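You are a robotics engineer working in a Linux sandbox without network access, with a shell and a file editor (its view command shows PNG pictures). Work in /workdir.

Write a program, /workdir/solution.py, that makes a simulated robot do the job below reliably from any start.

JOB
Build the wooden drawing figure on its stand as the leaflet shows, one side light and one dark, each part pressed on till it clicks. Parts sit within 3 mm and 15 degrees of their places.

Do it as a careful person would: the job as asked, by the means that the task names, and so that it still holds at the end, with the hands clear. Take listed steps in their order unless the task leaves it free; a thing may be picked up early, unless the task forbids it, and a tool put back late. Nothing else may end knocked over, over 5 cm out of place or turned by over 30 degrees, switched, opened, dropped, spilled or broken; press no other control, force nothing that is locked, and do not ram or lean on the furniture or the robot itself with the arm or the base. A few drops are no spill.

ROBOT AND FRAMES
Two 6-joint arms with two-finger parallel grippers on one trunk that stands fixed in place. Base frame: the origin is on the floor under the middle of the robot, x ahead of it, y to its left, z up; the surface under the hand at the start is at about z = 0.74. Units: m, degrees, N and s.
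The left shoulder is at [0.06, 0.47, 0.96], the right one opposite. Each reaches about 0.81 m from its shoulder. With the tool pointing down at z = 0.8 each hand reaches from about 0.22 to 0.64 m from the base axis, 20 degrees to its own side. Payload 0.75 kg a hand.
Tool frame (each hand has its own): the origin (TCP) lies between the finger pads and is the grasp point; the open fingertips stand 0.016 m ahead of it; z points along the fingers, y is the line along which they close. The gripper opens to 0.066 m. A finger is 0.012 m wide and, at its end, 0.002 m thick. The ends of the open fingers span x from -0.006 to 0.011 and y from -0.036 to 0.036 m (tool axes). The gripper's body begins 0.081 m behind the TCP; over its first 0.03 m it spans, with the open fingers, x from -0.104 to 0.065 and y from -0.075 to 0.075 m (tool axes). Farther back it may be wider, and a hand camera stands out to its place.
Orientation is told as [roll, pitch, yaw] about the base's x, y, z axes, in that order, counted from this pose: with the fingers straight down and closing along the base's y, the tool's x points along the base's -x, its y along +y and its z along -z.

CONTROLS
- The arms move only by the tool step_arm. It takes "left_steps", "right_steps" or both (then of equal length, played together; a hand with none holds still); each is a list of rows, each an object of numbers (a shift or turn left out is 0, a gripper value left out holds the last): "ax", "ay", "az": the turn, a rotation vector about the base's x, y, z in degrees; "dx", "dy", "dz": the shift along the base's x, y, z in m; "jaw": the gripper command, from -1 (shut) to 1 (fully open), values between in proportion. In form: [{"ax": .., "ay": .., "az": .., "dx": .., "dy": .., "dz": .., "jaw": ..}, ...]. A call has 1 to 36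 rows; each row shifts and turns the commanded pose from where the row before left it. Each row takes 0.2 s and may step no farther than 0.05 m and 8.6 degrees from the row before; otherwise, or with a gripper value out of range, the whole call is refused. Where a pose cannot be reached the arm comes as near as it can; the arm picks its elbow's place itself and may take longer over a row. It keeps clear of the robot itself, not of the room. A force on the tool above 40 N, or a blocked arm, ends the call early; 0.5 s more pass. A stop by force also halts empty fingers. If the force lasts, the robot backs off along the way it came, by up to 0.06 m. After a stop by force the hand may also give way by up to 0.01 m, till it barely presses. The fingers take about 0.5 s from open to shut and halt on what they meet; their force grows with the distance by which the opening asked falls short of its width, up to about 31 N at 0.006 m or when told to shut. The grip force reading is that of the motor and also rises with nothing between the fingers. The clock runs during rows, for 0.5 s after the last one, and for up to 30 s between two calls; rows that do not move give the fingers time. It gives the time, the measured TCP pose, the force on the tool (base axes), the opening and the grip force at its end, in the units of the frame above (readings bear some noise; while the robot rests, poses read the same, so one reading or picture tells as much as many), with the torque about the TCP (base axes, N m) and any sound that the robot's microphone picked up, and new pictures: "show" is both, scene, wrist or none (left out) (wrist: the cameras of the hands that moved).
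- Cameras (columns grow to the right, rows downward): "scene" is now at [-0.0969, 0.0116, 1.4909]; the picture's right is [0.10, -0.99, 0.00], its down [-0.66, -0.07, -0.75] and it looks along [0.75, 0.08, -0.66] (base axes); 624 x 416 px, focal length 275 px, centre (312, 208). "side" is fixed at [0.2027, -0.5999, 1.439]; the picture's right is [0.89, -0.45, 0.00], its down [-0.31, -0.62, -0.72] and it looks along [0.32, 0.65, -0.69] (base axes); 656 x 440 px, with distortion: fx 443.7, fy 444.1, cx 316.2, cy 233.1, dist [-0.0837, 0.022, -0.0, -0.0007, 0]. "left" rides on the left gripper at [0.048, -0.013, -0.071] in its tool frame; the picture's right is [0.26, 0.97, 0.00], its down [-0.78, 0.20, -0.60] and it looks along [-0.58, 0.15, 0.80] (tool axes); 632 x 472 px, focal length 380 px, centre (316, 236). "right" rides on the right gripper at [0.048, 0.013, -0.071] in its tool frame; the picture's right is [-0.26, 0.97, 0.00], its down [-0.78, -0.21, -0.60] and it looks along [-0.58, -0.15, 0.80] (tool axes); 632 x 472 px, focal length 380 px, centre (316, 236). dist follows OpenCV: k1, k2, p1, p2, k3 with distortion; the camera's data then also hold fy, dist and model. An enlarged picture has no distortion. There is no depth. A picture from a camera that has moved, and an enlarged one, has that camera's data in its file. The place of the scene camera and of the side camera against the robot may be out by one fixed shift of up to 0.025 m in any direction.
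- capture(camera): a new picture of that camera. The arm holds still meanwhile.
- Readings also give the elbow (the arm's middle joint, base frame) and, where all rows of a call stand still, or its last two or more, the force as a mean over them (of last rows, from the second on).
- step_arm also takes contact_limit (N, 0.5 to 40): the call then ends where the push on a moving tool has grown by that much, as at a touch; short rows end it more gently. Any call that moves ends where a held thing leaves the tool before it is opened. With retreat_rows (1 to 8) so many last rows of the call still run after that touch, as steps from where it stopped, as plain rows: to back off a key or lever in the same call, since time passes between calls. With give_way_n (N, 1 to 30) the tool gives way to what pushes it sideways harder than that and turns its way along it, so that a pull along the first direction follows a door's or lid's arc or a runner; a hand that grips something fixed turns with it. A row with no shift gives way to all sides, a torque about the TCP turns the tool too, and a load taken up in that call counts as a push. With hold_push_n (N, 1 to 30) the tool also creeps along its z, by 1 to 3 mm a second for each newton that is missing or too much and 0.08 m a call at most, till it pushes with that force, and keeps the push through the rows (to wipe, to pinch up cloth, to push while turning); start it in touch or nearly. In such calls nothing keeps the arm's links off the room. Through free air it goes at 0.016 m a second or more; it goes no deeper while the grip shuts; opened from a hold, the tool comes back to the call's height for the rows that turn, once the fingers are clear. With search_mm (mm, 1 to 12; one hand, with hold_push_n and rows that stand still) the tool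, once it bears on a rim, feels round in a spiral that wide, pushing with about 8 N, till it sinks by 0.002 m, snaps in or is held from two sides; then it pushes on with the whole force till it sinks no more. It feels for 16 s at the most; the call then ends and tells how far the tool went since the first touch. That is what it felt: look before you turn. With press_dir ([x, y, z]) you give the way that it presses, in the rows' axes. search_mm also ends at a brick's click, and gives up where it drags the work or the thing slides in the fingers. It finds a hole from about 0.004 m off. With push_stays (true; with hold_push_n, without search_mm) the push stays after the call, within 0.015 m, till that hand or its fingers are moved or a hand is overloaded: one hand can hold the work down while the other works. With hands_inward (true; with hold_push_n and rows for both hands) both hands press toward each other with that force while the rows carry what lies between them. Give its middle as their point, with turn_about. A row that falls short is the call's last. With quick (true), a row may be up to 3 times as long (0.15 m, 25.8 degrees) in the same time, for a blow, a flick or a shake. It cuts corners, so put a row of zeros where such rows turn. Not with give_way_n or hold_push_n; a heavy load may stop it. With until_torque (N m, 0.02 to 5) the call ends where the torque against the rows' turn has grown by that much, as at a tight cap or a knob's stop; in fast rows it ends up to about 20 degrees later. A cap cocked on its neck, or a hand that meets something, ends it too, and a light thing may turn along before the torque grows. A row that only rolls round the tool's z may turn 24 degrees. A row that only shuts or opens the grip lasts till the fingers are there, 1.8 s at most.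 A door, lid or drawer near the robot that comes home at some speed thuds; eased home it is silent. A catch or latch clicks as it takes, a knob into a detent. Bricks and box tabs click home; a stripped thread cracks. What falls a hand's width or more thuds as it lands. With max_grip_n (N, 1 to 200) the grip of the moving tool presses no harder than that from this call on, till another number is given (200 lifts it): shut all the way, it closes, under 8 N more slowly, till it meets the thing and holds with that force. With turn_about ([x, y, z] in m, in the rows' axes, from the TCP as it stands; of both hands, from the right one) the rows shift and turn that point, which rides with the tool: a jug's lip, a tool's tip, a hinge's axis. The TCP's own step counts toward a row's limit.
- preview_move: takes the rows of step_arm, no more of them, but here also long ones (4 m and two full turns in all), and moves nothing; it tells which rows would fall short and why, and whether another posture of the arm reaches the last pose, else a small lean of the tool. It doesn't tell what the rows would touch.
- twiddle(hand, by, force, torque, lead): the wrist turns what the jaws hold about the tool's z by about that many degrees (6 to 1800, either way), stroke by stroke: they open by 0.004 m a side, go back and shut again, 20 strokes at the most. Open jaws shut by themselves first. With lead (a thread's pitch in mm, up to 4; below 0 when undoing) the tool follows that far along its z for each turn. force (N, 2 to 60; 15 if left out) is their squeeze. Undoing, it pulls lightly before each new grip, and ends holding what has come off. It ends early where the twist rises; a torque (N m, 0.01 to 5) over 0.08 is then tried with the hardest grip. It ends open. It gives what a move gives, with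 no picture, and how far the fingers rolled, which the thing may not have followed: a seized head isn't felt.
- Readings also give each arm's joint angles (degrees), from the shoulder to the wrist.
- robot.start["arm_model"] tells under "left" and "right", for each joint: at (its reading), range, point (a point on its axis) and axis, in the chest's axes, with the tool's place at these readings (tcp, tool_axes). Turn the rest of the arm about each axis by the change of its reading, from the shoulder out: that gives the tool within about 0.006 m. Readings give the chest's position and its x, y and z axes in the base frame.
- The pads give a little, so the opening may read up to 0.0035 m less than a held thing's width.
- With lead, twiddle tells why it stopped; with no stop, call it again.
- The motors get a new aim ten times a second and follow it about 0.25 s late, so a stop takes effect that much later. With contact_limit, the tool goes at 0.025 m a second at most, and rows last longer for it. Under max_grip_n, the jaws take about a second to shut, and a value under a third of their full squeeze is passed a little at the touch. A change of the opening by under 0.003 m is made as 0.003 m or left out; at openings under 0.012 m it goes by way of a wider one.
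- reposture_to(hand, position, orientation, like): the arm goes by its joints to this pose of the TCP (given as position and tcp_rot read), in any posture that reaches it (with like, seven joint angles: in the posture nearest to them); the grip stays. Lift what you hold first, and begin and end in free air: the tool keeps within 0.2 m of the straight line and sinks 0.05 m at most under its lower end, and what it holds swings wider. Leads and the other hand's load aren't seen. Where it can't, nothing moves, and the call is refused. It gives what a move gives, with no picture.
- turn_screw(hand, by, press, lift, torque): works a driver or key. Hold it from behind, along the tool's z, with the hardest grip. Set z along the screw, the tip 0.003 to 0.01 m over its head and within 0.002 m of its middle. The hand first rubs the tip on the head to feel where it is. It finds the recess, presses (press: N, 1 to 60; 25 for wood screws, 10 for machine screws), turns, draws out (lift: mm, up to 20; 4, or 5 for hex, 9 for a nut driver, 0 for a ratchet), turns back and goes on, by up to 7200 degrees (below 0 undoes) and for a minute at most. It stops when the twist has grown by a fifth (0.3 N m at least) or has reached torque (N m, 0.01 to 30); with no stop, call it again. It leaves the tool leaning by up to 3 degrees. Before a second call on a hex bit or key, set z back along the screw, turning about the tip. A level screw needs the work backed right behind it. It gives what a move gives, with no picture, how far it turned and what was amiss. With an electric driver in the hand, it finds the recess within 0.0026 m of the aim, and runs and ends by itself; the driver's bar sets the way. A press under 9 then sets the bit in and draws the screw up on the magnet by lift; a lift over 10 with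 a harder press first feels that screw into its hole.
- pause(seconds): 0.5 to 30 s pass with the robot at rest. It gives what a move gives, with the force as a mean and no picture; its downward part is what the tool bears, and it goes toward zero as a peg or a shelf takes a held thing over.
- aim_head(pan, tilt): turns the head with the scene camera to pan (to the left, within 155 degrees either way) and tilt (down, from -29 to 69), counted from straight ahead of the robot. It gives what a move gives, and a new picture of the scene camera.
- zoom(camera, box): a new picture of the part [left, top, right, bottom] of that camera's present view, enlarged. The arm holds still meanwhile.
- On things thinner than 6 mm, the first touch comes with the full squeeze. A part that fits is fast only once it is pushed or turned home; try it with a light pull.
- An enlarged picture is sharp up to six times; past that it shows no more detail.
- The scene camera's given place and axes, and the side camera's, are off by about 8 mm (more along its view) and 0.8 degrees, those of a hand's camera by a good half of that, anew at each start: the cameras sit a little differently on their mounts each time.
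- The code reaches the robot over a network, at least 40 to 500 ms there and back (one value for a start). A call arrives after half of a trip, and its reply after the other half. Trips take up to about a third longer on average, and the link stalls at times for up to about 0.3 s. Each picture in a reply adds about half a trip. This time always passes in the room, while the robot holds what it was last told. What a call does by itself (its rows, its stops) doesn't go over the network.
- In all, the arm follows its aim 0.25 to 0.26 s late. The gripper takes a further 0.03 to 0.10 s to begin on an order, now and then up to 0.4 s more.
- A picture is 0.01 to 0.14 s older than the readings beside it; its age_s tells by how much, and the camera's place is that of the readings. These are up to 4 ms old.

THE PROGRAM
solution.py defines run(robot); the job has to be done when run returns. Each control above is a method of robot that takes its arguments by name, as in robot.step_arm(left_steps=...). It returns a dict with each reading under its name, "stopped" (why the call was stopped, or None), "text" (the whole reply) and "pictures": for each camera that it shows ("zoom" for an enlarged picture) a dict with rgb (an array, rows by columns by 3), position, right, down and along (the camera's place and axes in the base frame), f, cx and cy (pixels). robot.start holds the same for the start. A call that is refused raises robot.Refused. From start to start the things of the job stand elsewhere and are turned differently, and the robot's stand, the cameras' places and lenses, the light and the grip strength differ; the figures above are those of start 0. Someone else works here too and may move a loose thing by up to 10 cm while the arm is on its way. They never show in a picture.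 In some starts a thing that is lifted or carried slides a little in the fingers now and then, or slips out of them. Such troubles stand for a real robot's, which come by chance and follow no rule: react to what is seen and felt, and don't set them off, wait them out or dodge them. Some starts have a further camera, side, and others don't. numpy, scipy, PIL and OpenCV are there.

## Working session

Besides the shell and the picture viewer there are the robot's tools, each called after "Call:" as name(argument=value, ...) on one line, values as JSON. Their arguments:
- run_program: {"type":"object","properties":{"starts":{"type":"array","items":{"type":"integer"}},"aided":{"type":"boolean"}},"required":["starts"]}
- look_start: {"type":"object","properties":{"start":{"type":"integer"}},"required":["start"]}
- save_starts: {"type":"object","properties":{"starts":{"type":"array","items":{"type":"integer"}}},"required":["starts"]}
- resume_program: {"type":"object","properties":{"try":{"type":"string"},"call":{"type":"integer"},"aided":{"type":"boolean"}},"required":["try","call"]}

Start 0 reads:
time_s: 0.0
left_position: [0.3217, 0.1469, 1.0429]
left_tcp_rot: [0.9, 0.8, -0.2]
left_force: [-0.7, 0.2, 0.6]
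left_moment: [0.03, 0.0, 0.05]
left_finger_gap: 0.066
left_grasp_force: 0.1
left_joint angles: [51.0, 11.9, 0.0, 77.9, 0.1, 91.5, 50.7]
left_elbow: [0.136, 0.3769, 1.2411]
right_position: [0.2804, -0.0669, 1.0563]
right_tcp_rot: [-1.1, 0.7, 0.3]
right_force: [1.3, -0.2, -0.5]
right_moment: [0.03, 0.01, 0.02]
right_finger_gap: 0.066
right_grasp_force: 0.1
right_joint angles: [61.3, 21.8, 0.0, 60.7, 0.1, 98.9, 60.9]
right_elbow: [0.14, -0.324, 1.2158]
chest position: [0.0, 0.0001, 0.9599]
chest axes: [[1.0, 0.0, 0.0], [0.0, 1.0, 0.0], [0.0, 0.0, 1.0]]
head pan, tilt: [6.0, 41.3]
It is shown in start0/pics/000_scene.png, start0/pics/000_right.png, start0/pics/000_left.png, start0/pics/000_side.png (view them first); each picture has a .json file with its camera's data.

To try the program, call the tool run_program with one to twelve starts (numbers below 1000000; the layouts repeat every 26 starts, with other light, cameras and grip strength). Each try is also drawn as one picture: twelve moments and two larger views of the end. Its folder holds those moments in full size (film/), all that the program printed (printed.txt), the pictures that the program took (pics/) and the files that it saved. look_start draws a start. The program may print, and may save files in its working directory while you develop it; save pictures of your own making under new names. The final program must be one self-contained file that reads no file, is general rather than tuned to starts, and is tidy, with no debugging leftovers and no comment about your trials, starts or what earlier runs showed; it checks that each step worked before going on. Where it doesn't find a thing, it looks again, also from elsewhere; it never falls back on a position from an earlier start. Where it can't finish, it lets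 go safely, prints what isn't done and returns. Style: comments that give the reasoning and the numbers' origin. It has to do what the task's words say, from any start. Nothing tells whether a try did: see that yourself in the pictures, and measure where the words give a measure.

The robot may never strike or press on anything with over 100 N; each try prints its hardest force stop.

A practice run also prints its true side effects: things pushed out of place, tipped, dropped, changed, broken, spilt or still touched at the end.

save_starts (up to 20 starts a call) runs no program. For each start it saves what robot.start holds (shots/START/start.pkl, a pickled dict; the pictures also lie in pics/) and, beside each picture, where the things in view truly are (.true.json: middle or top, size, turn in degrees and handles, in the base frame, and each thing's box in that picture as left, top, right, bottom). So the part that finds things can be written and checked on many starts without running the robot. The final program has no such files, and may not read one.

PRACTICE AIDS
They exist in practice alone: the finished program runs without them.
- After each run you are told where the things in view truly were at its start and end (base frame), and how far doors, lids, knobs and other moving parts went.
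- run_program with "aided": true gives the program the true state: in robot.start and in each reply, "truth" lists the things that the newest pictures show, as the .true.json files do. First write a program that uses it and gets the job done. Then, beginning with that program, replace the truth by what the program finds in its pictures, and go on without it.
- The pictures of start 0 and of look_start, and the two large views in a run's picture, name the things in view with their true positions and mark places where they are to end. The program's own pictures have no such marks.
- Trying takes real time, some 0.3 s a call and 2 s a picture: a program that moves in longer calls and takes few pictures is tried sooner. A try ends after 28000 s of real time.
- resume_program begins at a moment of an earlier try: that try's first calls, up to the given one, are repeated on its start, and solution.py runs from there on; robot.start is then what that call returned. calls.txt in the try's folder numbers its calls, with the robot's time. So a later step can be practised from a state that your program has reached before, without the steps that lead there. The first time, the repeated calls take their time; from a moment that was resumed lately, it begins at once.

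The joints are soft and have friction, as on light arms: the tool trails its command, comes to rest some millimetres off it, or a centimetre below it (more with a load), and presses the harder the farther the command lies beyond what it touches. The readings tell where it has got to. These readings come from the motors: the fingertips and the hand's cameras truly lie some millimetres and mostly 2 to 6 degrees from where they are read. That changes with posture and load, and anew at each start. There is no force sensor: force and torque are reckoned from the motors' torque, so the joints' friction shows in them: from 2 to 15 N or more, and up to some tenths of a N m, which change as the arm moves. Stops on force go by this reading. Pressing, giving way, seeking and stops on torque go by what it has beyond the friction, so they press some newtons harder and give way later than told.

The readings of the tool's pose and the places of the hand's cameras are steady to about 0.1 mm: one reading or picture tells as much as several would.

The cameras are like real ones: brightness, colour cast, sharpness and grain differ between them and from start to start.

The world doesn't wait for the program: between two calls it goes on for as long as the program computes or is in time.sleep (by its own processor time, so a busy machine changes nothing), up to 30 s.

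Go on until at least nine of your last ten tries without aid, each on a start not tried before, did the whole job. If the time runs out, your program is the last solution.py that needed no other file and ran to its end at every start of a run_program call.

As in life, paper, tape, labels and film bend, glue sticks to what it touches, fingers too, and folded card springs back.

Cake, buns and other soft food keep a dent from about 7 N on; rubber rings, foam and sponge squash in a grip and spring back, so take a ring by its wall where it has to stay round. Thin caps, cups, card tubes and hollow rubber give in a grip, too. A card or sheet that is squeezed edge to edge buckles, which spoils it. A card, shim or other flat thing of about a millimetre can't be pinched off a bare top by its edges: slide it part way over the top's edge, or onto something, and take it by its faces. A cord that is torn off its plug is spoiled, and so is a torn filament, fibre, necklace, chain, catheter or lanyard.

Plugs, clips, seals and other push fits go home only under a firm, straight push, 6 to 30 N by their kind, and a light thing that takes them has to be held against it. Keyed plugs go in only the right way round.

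```bash
cd /workdir; ls -laR . | head -50; nproc; free -g; python3 -c "import cv2, scipy, numpy; print(cv2.__version__, scipy.__version__, numpy.__version__)"; cat start0/pics/*.json
```

```text
.:
total 16
drwxr-xr-x  4 agent agent 4096 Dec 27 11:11 .
drwxr-xr-x 22 root  root  4096 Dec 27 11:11 ..
drwxr-xr-x  2 agent agent 4096 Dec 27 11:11 pics
drwxr-xr-x  3 agent agent 4096 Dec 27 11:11 start0

./pics:
total 8
drwxr-xr-x 2 agent agent 4096 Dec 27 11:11 .
drwxr-xr-x 4 agent agent 4096 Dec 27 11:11 ..

./start0:
total 12
drwxr-xr-x 3 agent agent 4096 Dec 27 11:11 .
drwxr-xr-x 4 agent agent 4096 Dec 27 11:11 ..
drwxr-xr-x 2 agent agent 4096 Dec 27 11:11 pics

./start0/pics:
total 1620
drwxr-xr-x 2 agent agent   4096 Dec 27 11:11 .
drwxr-xr-x 3 agent agent   4096 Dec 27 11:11 ..
-rw-r--r-- 1 agent agent    198 Jan  1  1970 000_left.json
-rw-r--r-- 1 agent agent 409871 Jan  1  1970 000_left.png
-rw-r--r-- 1 agent agent    201 Jan  1  1970 000_right.json
-rw-r--r-- 1 agent agent 356811 Jan  1  1970 000_right.png
-rw-r--r-- 1 agent agent    198 Jan  1  1970 000_scene.json
-rw-r--r-- 1 agent agent 370566 Jan  1  1970 000_scene.png
-rw-r--r-- 1 agent agent    273 Jan  1  1970 000_side.json
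-rw-r--r-- 1 agent agent 484498 Jan  1  1970 000_side.png
2
               total        used        free      shared  buff/cache   available
Mem:               3           0           3           0           0           3
Swap:              0           0           0
4.12.0 1.16.1 2.3.5
{"position": [0.2751, 0.1328, 1.1143], "right": [-0.2524, 0.9674, 0.0202], "down": [0.7847, 0.1924, 0.5893], "along": [0.5662, 0.1645, -0.8077], "f": 379.6, "cx": 316.0, "cy": 236.0, "age_s": 0.015}{"position": [0.2329, -0.0531, 1.1281], "right": [0.2498, 0.9681, -0.0206], "down": [0.7834, -0.1896, 0.5918], "along": [0.5691, -0.1639, -0.8058], "f": 379.6, "cx": 316.0, "cy": 236.0, "age_s": 0.017}{"position": [-0.0969, 0.0116, 1.4909], "right": [0.1045, -0.9945, 0.0], "down": [-0.6565, -0.069, -0.7512], "along": [0.7471, 0.0785, -0.6601], "f": 275.1, "cx": 312.0, "cy": 208.0, "age_s": 0.037}{"position": [0.2027, -0.5999, 1.439], "right": [0.894, -0.4481, 0.0], "down": [-0.3095, -0.6174, -0.7232], "along": [0.3241, 0.6466, -0.6906], "f": 443.7, "cx": 316.2, "cy": 233.1, "fy": 444.1, "dist": [-0.0837, 0.022, -0.0, -0.0007, 0], "model": "radial", "age_s": 0.028}
```

View /workdir/start0/pics/000_scene.png

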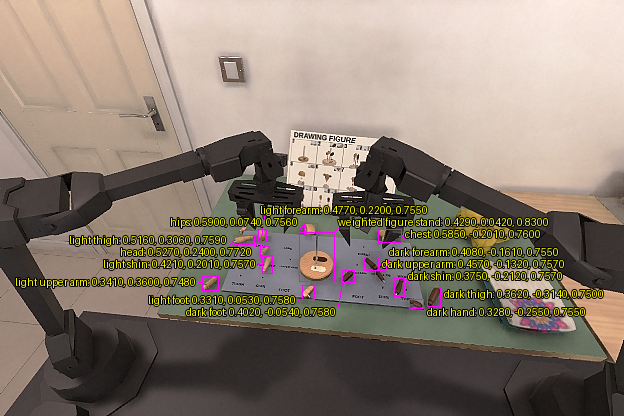

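View /workdir/start0/pics/000_side.png

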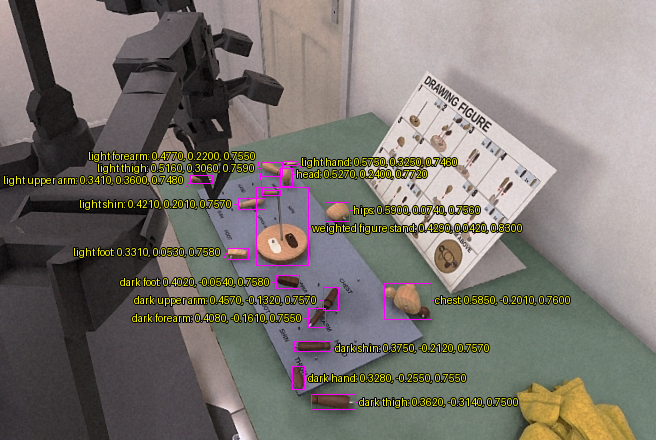

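View /workdir/start0/pics/000_left.png

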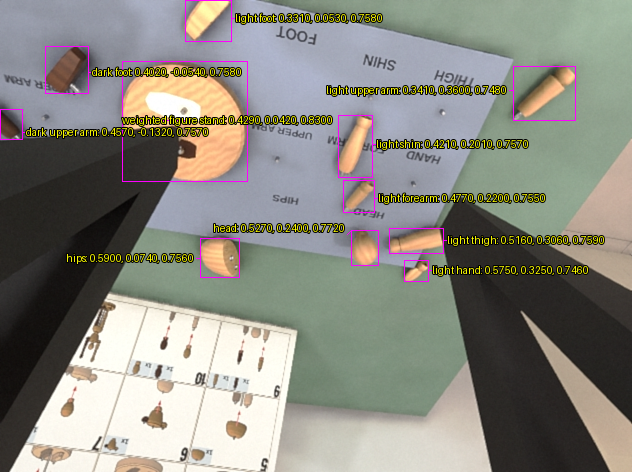

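View /workdir/start0/pics/000_right.png

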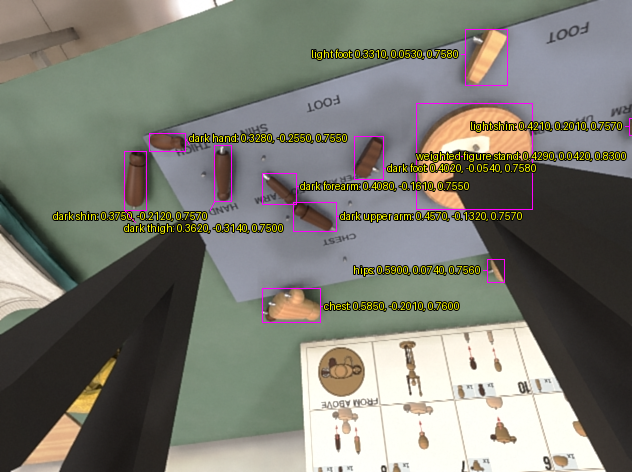

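Call:
save_starts(starts=[0,1,2,3,4,5,6,7,8,9,10,11,12,13,14,15,16,17,18,19])

```text
shots/0: start.pkl, pics/000_scene.true.json, pics/000_right.true.json, pics/000_left.true.json, pics/000_side.true.json
shots/1: start.pkl, pics/000_scene.true.json, pics/000_right.true.json, pics/000_left.true.json, pics/000_side.true.json
shots/2: start.pkl, pics/000_scene.true.json, pics/000_right.true.json, pics/000_left.true.json, pics/000_side.true.json
shots/3: start.pkl, pics/000_scene.true.json, pics/000_right.true.json, pics/000_left.true.json, pics/000_side.true.json
shots/4: start.pkl, pics/000_scene.true.json, pics/000_right.true.json, pics/000_left.true.json, pics/000_side.true.json
shots/5: start.pkl, pics/000_scene.true.json, pics/000_right.true.json, pics/000_left.true.json, pics/000_side.true.json
shots/6: start.pkl, pics/000_scene.true.json, pics/000_right.true.json, pics/000_left.true.json, pics/000_side.true.json
shots/7: start.pkl, pics/000_scene.true.json, pics/000_right.true.json, pics/000_left.true.json, pics/000_side.true.json
shots/8: start.pkl, pics/000_scene.true.json, pics/000_right.true.json, pics/000_left.true.json, pics/000_side.true.json
shots/9: start.pkl, pics/000_scene.true.json, pics/000_right.true.json, pics/000_left.true.json, pics/000_side.true.json
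shots/10: start.pkl, pics/000_scene.true.json, pics/000_right.true.json, pics/000_left.true.json, pics/000_side.true.json
shots/11: start.pkl, pics/000_scene.true.json, pics/000_right.true.json, pics/000_left.true.json, pics/000_side.true.json
shots/12: start.pkl, pics/000_scene.true.json, pics/000_right.true.json, pics/000_left.true.json, pics/000_side.true.json
shots/13: start.pkl, pics/000_scene.true.json, pics/000_right.true.json, pics/000_left.true.json, pics/000_side.true.json
shots/14: start.pkl, pics/000_scene.true.json, pics/000_right.true.json, pics/000_left.true.json, pics/000_side.true.json
shots/15: start.pkl, pics/000_scene.true.json, pics/000_right.true.json, pics/000_left.true.json, pics/000_side.true.json
shots/16: start.pkl, pics/000_scene.true.json, pics/000_right.true.json, pics/000_left.true.json, pics/000_side.true.json
shots/17: start.pkl, pics/000_scene.true.json, pics/000_right.true.json, pics/000_left.true.json, pics/000_side.true.json
shots/18: start.pkl, pics/000_scene.true.json, pics/000_right.true.json, pics/000_left.true.json, pics/000_side.true.json
shots/19: start.pkl, pics/000_scene.true.json, pics/000_right.true.json, pics/000_left.true.json, pics/000_side.true.json
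```

Call:
look_start(start=1)

```text
time_s: 0.0
left_position: [0.3582, 0.2151, 1.0146]
left_tcp_rot: [0.8, 0.9, -0.2]
left_force: [0.7, 0.3, 0.4]
left_moment: [0.03, 0.04, 0.01]
left_finger_gap: 0.066
left_grasp_force: 0.0
left_joint angles: [40.5, 7.6, 0.0, 89.2, 0.0, 84.5, 40.3]
left_elbow: [0.1348, 0.406, 1.2502]
right_position: [0.3447, -0.0681, 0.9843]
right_tcp_rot: [-1.1, 0.8, -0.2]
right_force: [0.1, 0.0, -0.5]
right_moment: [-0.01, 0.0, 0.03]
right_finger_gap: 0.066
right_grasp_force: 0.1
right_joint angles: [54.6, 29.0, 0.0, 62.9, 0.1, 89.5, 54.8]
right_elbow: [0.1739, -0.3089, 1.194]
chest position: [0.0, -0.0003, 0.9601]
chest axes: [[1.0, 0.0, 0.0], [0.0, 1.0, 0.0], [0.0, 0.0, 1.0]]
head pan, tilt: [16.7, 59.1]
pictures: runs/002_start1/pics/000_scene.png, runs/002_start1/pics/000_right.png, runs/002_start1/pics/000_left.png, runs/002_start1/pics/000_side.png
```

```bash
cd /workdir; cat shots/0/pics/000_scene.true.json; echo; python3 -c "
import pickle
d=pickle.load(open('shots/0/start.pkl','rb'))
for k,v in d.items():
    if k=='pictures':
        for c,p in v.items(): print(c,{a:(b if a!='rgb' else b.shape) for a,b in p.items()})
    else: print(k,':',v)
"; ls shots/0/pics
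```

```text
{"time_s": 0.0, "things": [{"name": "weighted figure stand", "centre": [0.429, 0.042, 0.83], "size": [0.11, 0.11, 0.162], "yaw": -4.0, "tilt": 0, "foot_top_z": [0.749, 0.911], "box": [299, 232, 334, 281]}, {"name": "light foot", "centre": [0.331, 0.053, 0.758], "size": [0.018, 0.044, 0.024], "yaw": 141.0, "tilt": 90, "foot_top_z": [0.748, 0.767], "box": [302, 285, 314, 299]}, {"name": "light shin", "centre": [0.421, 0.201, 0.757], "size": [0.018, 0.018, 0.064], "yaw": 92.0, "tilt": 87, "foot_top_z": [0.745, 0.77], "box": [262, 255, 272, 273]}, {"name": "light thigh", "centre": [0.516, 0.306, 0.759], "size": [0.022, 0.022, 0.07], "yaw": -137.0, "tilt": 86, "foot_top_z": [0.743, 0.775], "box": [233, 235, 254, 244]}, {"name": "dark foot", "centre": [0.402, -0.054, 0.758], "size": [0.018, 0.044, 0.024], "yaw": -41.0, "tilt": 90, "foot_top_z": [0.748, 0.767], "box": [342, 270, 354, 282]}, {"name": "dark shin", "centre": [0.375, -0.212, 0.757], "size": [0.018, 0.018, 0.064], "yaw": 57.0, "tilt": 87, "foot_top_z": [0.745, 0.77], "box": [394, 278, 404, 296]}, {"name": "dark thigh", "centre": [0.362, -0.314, 0.75], "size": [0.022, 0.022, 0.07], "yaw": -137.0, "tilt": 86, "foot_top_z": [0.734, 0.766], "box": [427, 287, 440, 306]}, {"name": "hips", "centre": [0.59, 0.074, 0.756], "size": [0.062, 0.033, 0.041], "yaw": 18.0, "tilt": 103, "foot_top_z": [0.729, 0.783], "box": [304, 223, 317, 235]}, {"name": "chest", "centre": [0.585, -0.201, 0.76], "size": [0.097, 0.033, 0.072], "yaw": -49.0, "tilt": 76, "foot_top_z": [0.72, 0.8], "box": [378, 229, 401, 242]}, {"name": "head", "centre": [0.527, 0.24, 0.772], "size": [0.03, 0.03, 0.046], "yaw": -90.0, "tilt": 0, "foot_top_z": [0.749, 0.795], "box": [258, 229, 266, 241]}, {"name": "light upper arm", "centre": [0.341, 0.36, 0.748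], "size": [0.019, 0.019, 0.056], "yaw": 51.0, "tilt": 93, "foot_top_z": [0.735, 0.761], "box": [202, 276, 218, 290]}, {"name": "light forearm", "centre": [0.477, 0.22, 0.755], "size": [0.014, 0.014, 0.044], "yaw": 61.0, "tilt": 92, "foot_top_z": [0.746, 0.764], "box": [260, 246, 269, 256]}, {"name": "light hand", "centre": [0.575, 0.325, 0.746], "size": [0.019, 0.014, 0.036], "yaw": 73.0, "tilt": 94, "foot_top_z": [0.735, 0.757]}, {"name": "dark upper arm", "centre": [0.457, -0.132, 0.757], "size": [0.019, 0.019, 0.056], "yaw": 116.0, "tilt": 93, "foot_top_z": [0.744, 0.77], "box": [364, 257, 378, 270]}, {"name": "dark forearm", "centre": [0.408, -0.161, 0.755], "size": [0.014, 0.014, 0.044], "yaw": 128.0, "tilt": 93, "foot_top_z": [0.746, 0.764], "box": [375, 270, 385, 283]}, {"name": "dark hand", "centre": [0.328, -0.255, 0.755], "size": [0.019, 0.014, 0.036], "yaw": -14.0, "tilt": 98, "foot_top_z": [0.744, 0.765], "box": [409, 299, 423, 308]}]}
stopped : None
text : time_s: 0.0
left_position: [0.3217, 0.1469, 1.0429]
left_tcp_rot: [0.9, 0.8, -0.2]
left_force: [-0.7, 0.2, 0.6]
left_moment: [0.03, 0.0, 0.05]
left_finger_gap: 0.066
left_grasp_force: 0.1
left_joint angles: [51.0, 11.9, 0.0, 77.9, 0.1, 91.5, 50.7]
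left_elbow: [0.136, 0.3769, 1.2411]
right_position: [0.2804, -0.0669, 1.0563]
right_tcp_rot: [-1.1, 0.7, 0.3]
right_force: [1.3, -0.2, -0.5]
right_moment: [0.03, 0.01, 0.02]
right_finger_gap: 0.066
right_grasp_force: 0.1
right_joint angles: [61.3, 21.8, 0.0, 60.7, 0.1, 98.9, 60.9]
right_elbow: [0.14, -0.324, 1.2158]
chest position: [0.0, 0.0001, 0.9599]
chest axes: [[1.0, 0.0, 0.0], [0.0, 1.0, 0.0], [0.0, 0.0, 1.0]]
head pan, tilt: [6.0, 41.3]
time_s : 0.0
left_position : [0.3217, 0.1469, 1.0429]
left_tcp_rot : [0.9, 0.8, -0.2]
left_force : [-0.7, 0.2, 0.6]
left_moment : [0.03, 0.0, 0.05]
left_finger_gap : 0.066
left_grasp_force : 0.1
left_joint angles : [51.0, 11.9, 0.0, 77.9, 0.1, 91.5, 50.7]
left_elbow : [0.136, 0.3769, 1.2411]
right_position : [0.2804, -0.0669, 1.0563]
right_tcp_rot : [-1.1, 0.7, 0.3]
right_force : [1.3, -0.2, -0.5]
right_moment : [0.03, 0.01, 0.02]
right_finger_gap : 0.066
right_grasp_force : 0.1
right_joint angles : [61.3, 21.8, 0.0, 60.7, 0.1, 98.9, 60.9]
right_elbow : [0.14, -0.324, 1.2158]
chest position : [0.0, 0.0001, 0.9599]
chest axes : [[1.0, 0.0, 0.0], [0.0, 1.0, 0.0], [0.0, 0.0, 1.0]]
head pan, tilt : [6.0, 41.3]
scene {'position': array([-0.0969,  0.0116,  1.4909]), 'right': array([ 0.1045, -0.9945,  0.    ]), 'down': array([-0.6565, -0.069 , -0.7512]), 'along': array([ 0.7471,  0.0785, -0.6601]), 'f': 275.1, 'cx': 312.0, 'cy': 208.0, 'age_s': 0.037, 'rgb': (416, 624, 3)}
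right {'position': array([ 0.2329, -0.0531,  1.1281]), 'right': array([ 0.2498,  0.9681, -0.0206]), 'down': array([ 0.7834, -0.1896,  0.5918]), 'along': array([ 0.5691, -0.1639, -0.8058]), 'f': 379.6, 'cx': 316.0, 'cy': 236.0, 'age_s': 0.017, 'rgb': (472, 632, 3)}
left {'position': array([0.2751, 0.1328, 1.1143]), 'right': array([-0.2524,  0.9674,  0.0202]), 'down': array([0.7847, 0.1924, 0.5893]), 'along': array([ 0.5662,  0.1645, -0.8077]), 'f': 379.6, 'cx': 316.0, 'cy': 236.0, 'age_s': 0.015, 'rgb': (472, 632, 3)}
side {'position': array([ 0.2027, -0.5999,  1.439 ]), 'right': array([ 0.894 , -0.4481,  0.    ]), 'down': array([-0.3095, -0.6174, -0.7232]), 'along': array([ 0.3241,  0.6466, -0.6906]), 'f': 443.7, 'cx': 316.2, 'cy': 233.1, 'fy': 444.1, 'dist': array([-0.0837,  0.022 , -0.    , -0.0007,  0.    ]), 'model': 'radial', 'age_s': 0.028, 'rgb': (440, 656, 3)}
arm_model : {'left': {'at': [50.96, 11.89, 0.0, 77.89, 0.07, 91.48, 50.67], 'range': [[-175.0, 175.0], [-104.0, 70.0], [0.0, 0.0], [2.0, 178.0], [-175.0, 175.0], [-105.0, 126.0], [-175.0, 175.0]], 'point': [[0.06, 0.47, -0.048], [0.06, 0.47, 0.0], [0.06, 0.47, 0.0], [0.1356, 0.3767, 0.2813], [0.2616, 0.2214, 0.2821], [0.3246, 0.1437, 0.2825], [0.323, 0.1454, 0.1778]], 'axis': [[0.0, 0.0, -1.0], [0.7767, 0.6299, 0.0], [0.0, 0.0, 0.0], [0.7767, 0.6299, 0.0], [-0.6299, 0.7767, -0.0039], [0.7767, 0.6299, -0.0013], [0.0148, -0.0163, 0.9998]], 'slides': [False, False, False, False, False, False, False], 'tcp': [0.3217, 0.147, 0.0828], 'tool_axes': [[-0.9999, 0.0041, 0.0141], [0.0043, 0.9999, 0.0162], [-0.014, 0.0162, -0.9998]]}, 'right': {'at': [61.3, 21.78, 0.0, 60.66, 0.07, 98.88, 60.95], 'range': [[-175.0, 175.0], [-104.0, 70.0], [0.0, 0.0], [2.0, 178.0], [-175.0, 175.0], [-105.0, 126.0], [-175.0, 175.0]], 'point':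 [[0.06, -0.47, -0.0481], [0.06, -0.47, 0.0], [0.06, -0.47, 0.0], [0.14, -0.3239, 0.2565], [0.2352, -0.15, 0.2828], [0.2828, -0.063, 0.296], [0.2816, -0.0651, 0.1913]], 'axis': [[0.0, 0.0, 1.0], [-0.8771, 0.4803, 0.0], [0.0, 0.0, 0.0], [-0.8771, 0.4803, 0.0], [0.4761, 0.8695, 0.1316], [-0.8772, 0.4801, 0.0012], [-0.012, -0.0196, -0.9997]], 'slides': [False, False, False, False, False, False, False], 'tcp': [0.2805, -0.0669, 0.0963], 'tool_axes': [[-0.9999, -0.0054, 0.0114], [-0.0056, 0.9998, -0.0195], [-0.0113, -0.0196, -0.9997]]}}
000_left.json
000_left.png
000_left.true.json
000_right.json
000_right.png
000_right.true.json
000_scene.json
000_scene.png
000_scene.true.json
000_side.json
000_side.png
000_side.true.json
```

View /workdir/runs/002_start1/pics/000_scene.png

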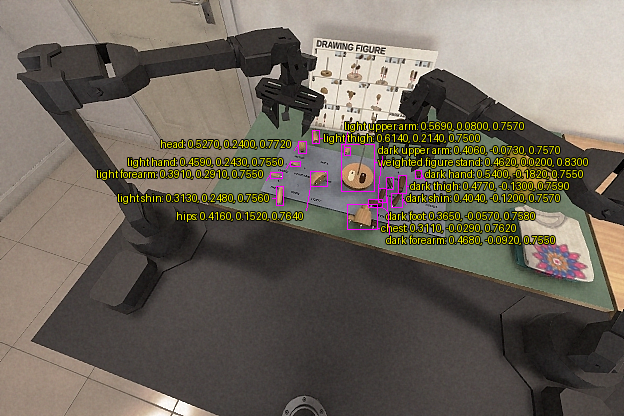

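View /workdir/runs/002_start1/pics/000_side.png

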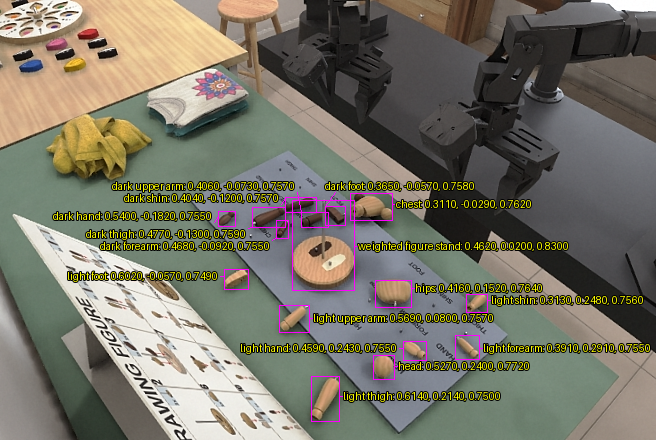

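```bash
cd /workdir; cat > solution.py <<'EOF'
import numpy as np
def run(robot):
    r=robot.step_arm(left_steps=[{"dy":0.04,"dx":-0.01}]*6,right_steps=[{"dy":-0.045,"dx":-0.005}]*6)
    print(r["text"])
    r=robot.aim_head(pan=0,tilt=42)
    print(r["text"])
    for box in ([255,120,385,215],[255,125,320,170],[320,125,385,170],[255,165,320,210],[320,165,385,210],[180,200,320,320],[300,200,440,320],[260,220,340,290]):
        r=robot.zoom(camera="scene",box=box)
        print({k:(v if k!='rgb' else v.shape) for k,v in r["pictures"]["zoom"].items()}, r.get("time_s"))
    r=robot.zoom(camera="side",box=[380,70,560,290])
    r=robot.zoom(camera="side",box=[230,180,340,280])
    r=robot.zoom(camera="side",box=[370,270,440,330])
    r=robot.zoom(camera="side",box=[260,270,370,420])
    r=robot.zoom(camera="side",box=[180,150,310,230])
EOF
```

```text
(no output)
```

Call:
run_program(starts=[0], aided=true)

```text
start 0: the program ran to its end; ended at 11 s after 15 calls; force stops 0; side effects: none; picture: runs/003_start0/film.png
truly, at the start (base frame, m): weighted figure stand middle [0.429, 0.042, 0.83], turned -4.0 degrees; light foot middle [0.331, 0.053, 0.758], turned 141.0 degrees; light shin middle [0.421, 0.201, 0.757], turned 92.0 degrees; light thigh middle [0.516, 0.306, 0.759], turned -137.0 degrees; dark foot middle [0.402, -0.054, 0.758], turned -41.0 degrees; dark shin middle [0.375, -0.212, 0.757], turned 57.0 degrees; dark thigh middle [0.362, -0.314, 0.75], turned -137.0 degrees; hips middle [0.59, 0.074, 0.756], turned 18.0 degrees; chest middle [0.585, -0.201, 0.76], turned -49.0 degrees; head middle [0.527, 0.24, 0.772], turned -90.0 degrees; light upper arm middle [0.341, 0.36, 0.748], turned 51.0 degrees; light forearm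 middle [0.477, 0.22, 0.755], turned 61.0 degrees; light hand middle [0.575, 0.325, 0.746], turned 73.0 degrees; dark upper arm middle [0.457, -0.132, 0.757], turned 116.0 degrees; dark forearm middle [0.408, -0.161, 0.755], turned 128.0 degrees; dark hand middle [0.328, -0.255, 0.755], turned -14.0 degrees
truly, at the end (base frame, m): weighted figure stand middle [0.429, 0.042, 0.83], turned -4.0 degrees; light foot middle [0.331, 0.053, 0.758], turned 141.0 degrees; light shin middle [0.421, 0.201, 0.757], turned 92.0 degrees; light thigh middle [0.516, 0.306, 0.759], turned -137.0 degrees; dark foot middle [0.402, -0.054, 0.758], turned -41.0 degrees; dark shin middle [0.375, -0.212, 0.757], turned 57.0 degrees; dark thigh middle [0.362, -0.314, 0.75], turned -137.0 degrees; hips middle [0.59, 0.074, 0.756], turned 18.0 degrees; chest middle [0.585, -0.201, 0.76], turned -49.0 degrees; head middle [0.527, 0.24, 0.772], turned -90.0 degrees; light upper arm middle [0.341, 0.36, 0.748], turned 51.0 degrees; light forearm middle [0.477, 0.22, 0.755], turned 61.0 degrees; light hand middle [0.575, 0.325, 0.746], turned 73.0 degrees; dark upper arm middle [0.457, -0.132, 0.757], turned 116.0 degrees; dark forearm middle [0.408, -0.161, 0.755], turned 128.0 degrees; dark hand middle [0.328, -0.255, 0.755], turned -14.0 degrees
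5071, 1.2589]
chest position: [0.0, 0.0001, 0.9599]
chest axes: [[1.0, 0.0, 0.0], [0.0, 1.0, 0.0], [0.0, 0.0, 1.0]]
head pan, tilt: [0.0, 42.1]
{'position': array([-9.7100e-02,  1.0000e-04,  1.4894e+00]), 'right': array([ 4.e-04, -1.e+00,  0.e+00]), 'down': array([-6.703e-01, -3.000e-04, -7.421e-01]), 'along': array([ 7.421e-01,  3.000e-04, -6.703e-01]), 'f': 1204.6, 'cx': 277.0, 'cy': 385.3, 'age_s': 0.037, 'rgb': (416, 624, 3)} None
{'position': array([-9.7100e-02,  1.0000e-04,  1.4894e+00]), 'right': array([ 4.e-04, -1.e+00,  0.e+00]), 'down': array([-6.703e-01, -3.000e-04, -7.421e-01]), 'along': array([ 7.421e-01,  3.000e-04, -6.703e-01]), 'f': 2543.1, 'cx': 538.5, 'cy': 767.3, 'age_s': 0.041, 'rgb': (416, 624, 3)} None
{'position': array([-9.7100e-02,  1.0000e-04,  1.4894e+00]), 'right': array([ 4.e-04, -1.e+00,  0.e+00]), 'down': array([-6.703e-01, -3.000e-04, -7.421e-01]), 'along': array([ 7.421e-01,  3.000e-04, -6.703e-01]), 'f': 2543.1, 'cx': -62.4, 'cy': 767.3, 'age_s': 0.014, 'rgb': (416, 624, 3)} None
{'position': array([-9.7100e-02,  1.0000e-04,  1.4894e+00]), 'right': array([ 4.e-04, -1.e+00,  0.e+00]), 'down': array([-6.703e-01, -3.000e-04, -7.421e-01]), 'along': array([ 7.421e-01,  3.000e-04, -6.703e-01]), 'f': 2543.1, 'cx': 538.5, 'cy': 397.5, 'age_s': 0.038, 'rgb': (416, 624, 3)} None
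{'position': array([-9.7100e-02,  1.0000e-04,  1.4894e+00]), 'right': array([ 4.e-04, -1.e+00,  0.e+00]), 'down': array([-6.703e-01, -3.000e-04, -7.421e-01]), 'along': array([ 7.421e-01,  3.000e-04, -6.703e-01]), 'f': 2543.1, 'cx': -62.4, 'cy': 397.5, 'age_s': 0.024, 'rgb': (416, 624, 3)} None
{'position': array([-9.7100e-02,  1.0000e-04,  1.4894e+00]), 'right': array([ 4.e-04, -1.e+00,  0.e+00]), 'down': array([-6.703e-01, -3.000e-04, -7.421e-01]), 'along': array([ 7.421e-01,  3.000e-04, -6.703e-01]), 'f': 953.7, 'cx': 526.9, 'cy': 27.7, 'age_s': 0.021, 'rgb': (416, 624, 3)} None
{'position': array([-9.7100e-02,  1.0000e-04,  1.4894e+00]), 'right': array([ 4.e-04, -1.e+00,  0.e+00]), 'down': array([-6.703e-01, -3.000e-04, -7.421e-01]), 'along': array([ 7.421e-01,  3.000e-04, -6.703e-01]), 'f': 953.7, 'cx': 110.9, 'cy': 27.7, 'age_s': 0.038, 'rgb': (416, 624, 3)} None
{'position': array([-9.7100e-02,  1.0000e-04,  1.4894e+00]), 'right': array([ 4.e-04, -1.e+00,  0.e+00]), 'down': array([-6.703e-01, -3.000e-04, -7.421e-01]), 'along': array([ 7.421e-01,  3.000e-04, -6.703e-01]), 'f': 1634.9, 'cx': 383.3, 'cy': -71.3, 'age_s': 0.028, 'rgb': (416, 624, 3)} None
```

```bash
cd /workdir; ls runs/003_start0 runs/003_start0/*; cat runs/003_start0/calls.txt; head -60 runs/003_start0/printed.txt
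```

```text
runs/003_start0/calls.txt
runs/003_start0/film.png
runs/003_start0/printed.txt
runs/003_start0/solution.py

runs/003_start0:
calls.txt
film
film.png
pics
printed.txt
solution.py

runs/003_start0/film:
00_0s.png
01_0s.png
02_3s.png
03_3s.png
04_3s.png
05_3s.png
06_9s.png
07_9s.png
08_9s.png
09_9s.png
10_11s.png
11_11s.png

runs/003_start0/pics:
000_left.json
000_left.png
000_right.json
000_right.png
000_scene.json
000_scene.png
000_side.json
000_side.png
002_scene.json
002_scene.png
003_zoom.json
003_zoom.png
004_zoom.json
004_zoom.png
005_zoom.json
005_zoom.png
006_zoom.json
006_zoom.png
007_zoom.json
007_zoom.png
008_zoom.json
008_zoom.png
009_zoom.json
009_zoom.png
010_zoom.json
010_zoom.png
011_zoom.json
011_zoom.png
012_zoom.json
012_zoom.png
014_zoom.json
014_zoom.png
015_zoom.json
015_zoom.png
016_zoom.json
016_zoom.png
1 2.0 s step_arm
2 3.5 s aim_head
3 4.0 s zoom
4 4.6 s zoom
5 5.1 s zoom
6 5.7 s zoom
7 6.2 s zoom
8 6.8 s zoom
9 7.3 s zoom
10 7.9 s zoom
11 8.5 s zoom
12 9.0 s zoom
13 9.5 s zoom
14 10.1 s zoom
15 10.6 s zoom
time_s: 2.0
left_position: [0.2628, 0.3836, 1.049]
left_tcp_rot: [0.2, 0.7, -0.1]
left_force: [4.7, -2.6, 3.1]
left_moment: [-0.08, -0.12, 0.11]
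left_finger_gap: 0.066
left_grasp_force: 0.0
left_joint angles: [22.9, -25.7, 0.0, 117.1, 0.1, 89.4, 22.8]
left_elbow: [-0.01, 0.4999, 1.256]
right_position: [0.2524, -0.3364, 1.0636]
right_tcp_rot: [-0.3, 0.6, 0.1]
right_force: [4.8, 3.4, 3.7]
right_moment: [0.08, -0.09, -0.06]
right_finger_gap: 0.066
right_grasp_force: 0.2
right_joint angles: [34.7, -23.2, 0.0, 112.4, 0.1, 91.4, 34.5]
right_elbow: [0.0081, -0.5061, 1.2589]
left joints allow a turn about the tool's z of: [190.0, -150.0]
right joints allow a turn about the tool's z of: [140.0, -210.0]
chest position: [0.0, 0.0001, 0.9599]
chest axes: [[1.0, 0.0, 0.0], [0.0, 1.0, 0.0], [0.0, 0.0, 1.0]]
head pan, tilt: [6.0, 41.3]
time_s: 3.5
left_position: [0.2623, 0.3841, 1.0485]
left_tcp_rot: [0.2, 0.8, -0.2]
left_force: [5.4, -3.6, 2.4]
left_moment: [-0.04, -0.12, 0.1]
left_finger_gap: 0.066
left_grasp_force: 0.0
left_joint angles: [22.9, -25.8, 0.0, 117.3, 0.1, 89.4, 22.7]
left_elbow: [-0.0111, 0.4999, 1.2558]
right_position: [0.2517, -0.3377, 1.0632]
right_tcp_rot: [-0.3, 0.7, 0.2]
right_force: [4.4, 4.3, 2.7]
right_moment: [0.03, -0.1, -0.08]
right_finger_gap: 0.066
right_grasp_force: 0.1
right_joint angles: [34.5, -23.4, 0.0, 112.6, 0.1, 91.5, 34.3]
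right_elbow: [0.0069, -0.5071, 1.2589]
chest position: [0.0, 0.0001, 0.9599]
chest axes: [[1.0, 0.0, 0.0], [0.0, 1.0, 0.0], [0.0, 0.0, 1.0]]
head pan, tilt: [0.0, 42.1]
{'position': array([-9.7100e-02,  1.0000e-04,  1.4894e+00]), 'right': array([ 4.e-04, -1.e+00,  0.e+00]), 'down': array([-6.703e-01, -3.000e-04, -7.421e-01]), 'along': array([ 7.421e-01,  3.000e-04, -6.703e-01]), 'f': 1204.6, 'cx': 277.0, 'cy': 385.3, 'age_s': 0.037, 'rgb': (416, 624, 3)} None
{'position': array([-9.7100e-02,  1.0000e-04,  1.4894e+00]), 'right': array([ 4.e-04, -1.e+00,  0.e+00]), 'down': array([-6.703e-01, -3.000e-04, -7.421e-01]), 'along': array([ 7.421e-01,  3.000e-04, -6.703e-01]), 'f': 2543.1, 'cx': 538.5, 'cy': 767.3, 'age_s': 0.041, 'rgb': (416, 624, 3)} None
{'position': array([-9.7100e-02,  1.0000e-04,  1.4894e+00]), 'right': array([ 4.e-04, -1.e+00,  0.e+00]), 'down': array([-6.703e-01, -3.000e-04, -7.421e-01]), 'along': array([ 7.421e-01,  3.000e-04, -6.703e-01]), 'f': 2543.1, 'cx': -62.4, 'cy': 767.3, 'age_s': 0.014, 'rgb': (416, 624, 3)} None
{'position': array([-9.7100e-02,  1.0000e-04,  1.4894e+00]), 'right': array([ 4.e-04, -1.e+00,  0.e+00]), 'down': array([-6.703e-01, -3.000e-04, -7.421e-01]), 'along': array([ 7.421e-01,  3.000e-04, -6.703e-01]), 'f': 2543.1, 'cx': 538.5, 'cy': 397.5, 'age_s': 0.038, 'rgb': (416, 624, 3)} None
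{'position': array([-9.7100e-02,  1.0000e-04,  1.4894e+00]), 'right': array([ 4.e-04, -1.e+00,  0.e+00]), 'down': array([-6.703e-01, -3.000e-04, -7.421e-01]), 'along': array([ 7.421e-01,  3.000e-04, -6.703e-01]), 'f': 2543.1, 'cx': -62.4, 'cy': 397.5, 'age_s': 0.024, 'rgb': (416, 624, 3)} None
{'position': array([-9.7100e-02,  1.0000e-04,  1.4894e+00]), 'right': array([ 4.e-04, -1.e+00,  0.e+00]), 'down': array([-6.703e-01, -3.000e-04, -7.421e-01]), 'along': array([ 7.421e-01,  3.000e-04, -6.703e-01]), 'f': 953.7, 'cx': 526.9, 'cy': 27.7, 'age_s': 0.021, 'rgb': (416, 624, 3)} None
{'position': array([-9.7100e-02,  1.0000e-04,  1.4894e+00]), 'right': array([ 4.e-04, -1.e+00,  0.e+00]), 'down': array([-6.703e-01, -3.000e-04, -7.421e-01]), 'along': array([ 7.421e-01,  3.000e-04, -6.703e-01]), 'f': 953.7, 'cx': 110.9, 'cy': 27.7, 'age_s': 0.038, 'rgb': (416, 624, 3)} None
{'position': array([-9.7100e-02,  1.0000e-04,  1.4894e+00]), 'right': array([ 4.e-04, -1.e+00,  0.e+00]), 'down': array([-6.703e-01, -3.000e-04, -7.421e-01]), 'along': array([ 7.421e-01,  3.000e-04, -6.703e-01]), 'f': 1634.9, 'cx': 383.3, 'cy': -71.3, 'age_s': 0.028, 'rgb': (416, 624, 3)} None
```

View /workdir/runs/003_start0/film.png

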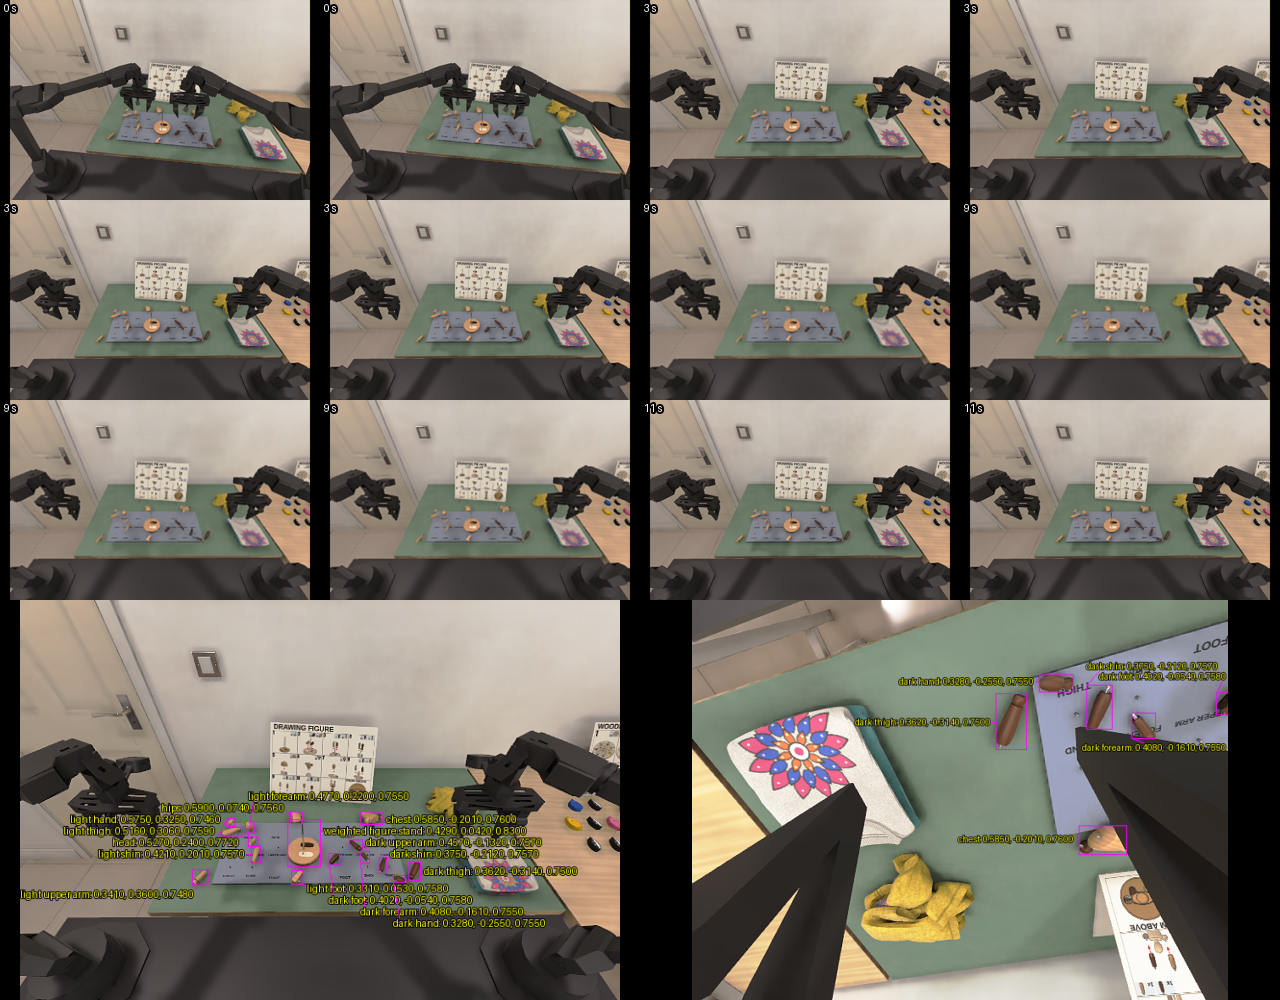

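```bash
cd /workdir; cat > mont.py <<'EOF'
import sys, cv2, numpy as np
def mont(files,out,cols=2,scale=1.0):
    ims=[cv2.imread(f) if isinstance(f,str) else f for f in files]
    h=max(i.shape[0] for i in ims); w=max(i.shape[1] for i in ims)
    rows=(len(ims)+cols-1)//cols
    M=np.zeros((rows*h,cols*w,3),np.uint8)
    for k,i in enumerate(ims):
        M[k//cols*h:k//cols*h+i.shape[0],k%cols*w:k%cols*w+i.shape[1]]=i
        if isinstance(files[k],str): cv2.putText(M,files[k].split('/')[-1][:-4],(k%cols*w+3,k//cols*h+16),0,0.55,(0,255,255),1)
    if scale!=1: M=cv2.resize(M,None,fx=scale,fy=scale,interpolation=cv2.INTER_AREA if scale<1 else cv2.INTER_CUBIC)
    cv2.imwrite(out,M)
if __name__=="__main__":
    mont(sys.argv[4:],sys.argv[1],int(sys.argv[2]),float(sys.argv[3]))
EOF
mkdir -p v; P=runs/003_start0/pics; python3 mont.py v/a.png 2 1.3 $P/00[4-7]_zoom.png; python3 mont.py v/b.png 2 1 $P/00[89]_zoom.png $P/01[0246]_zoom.png
```

```text
(no output)
```

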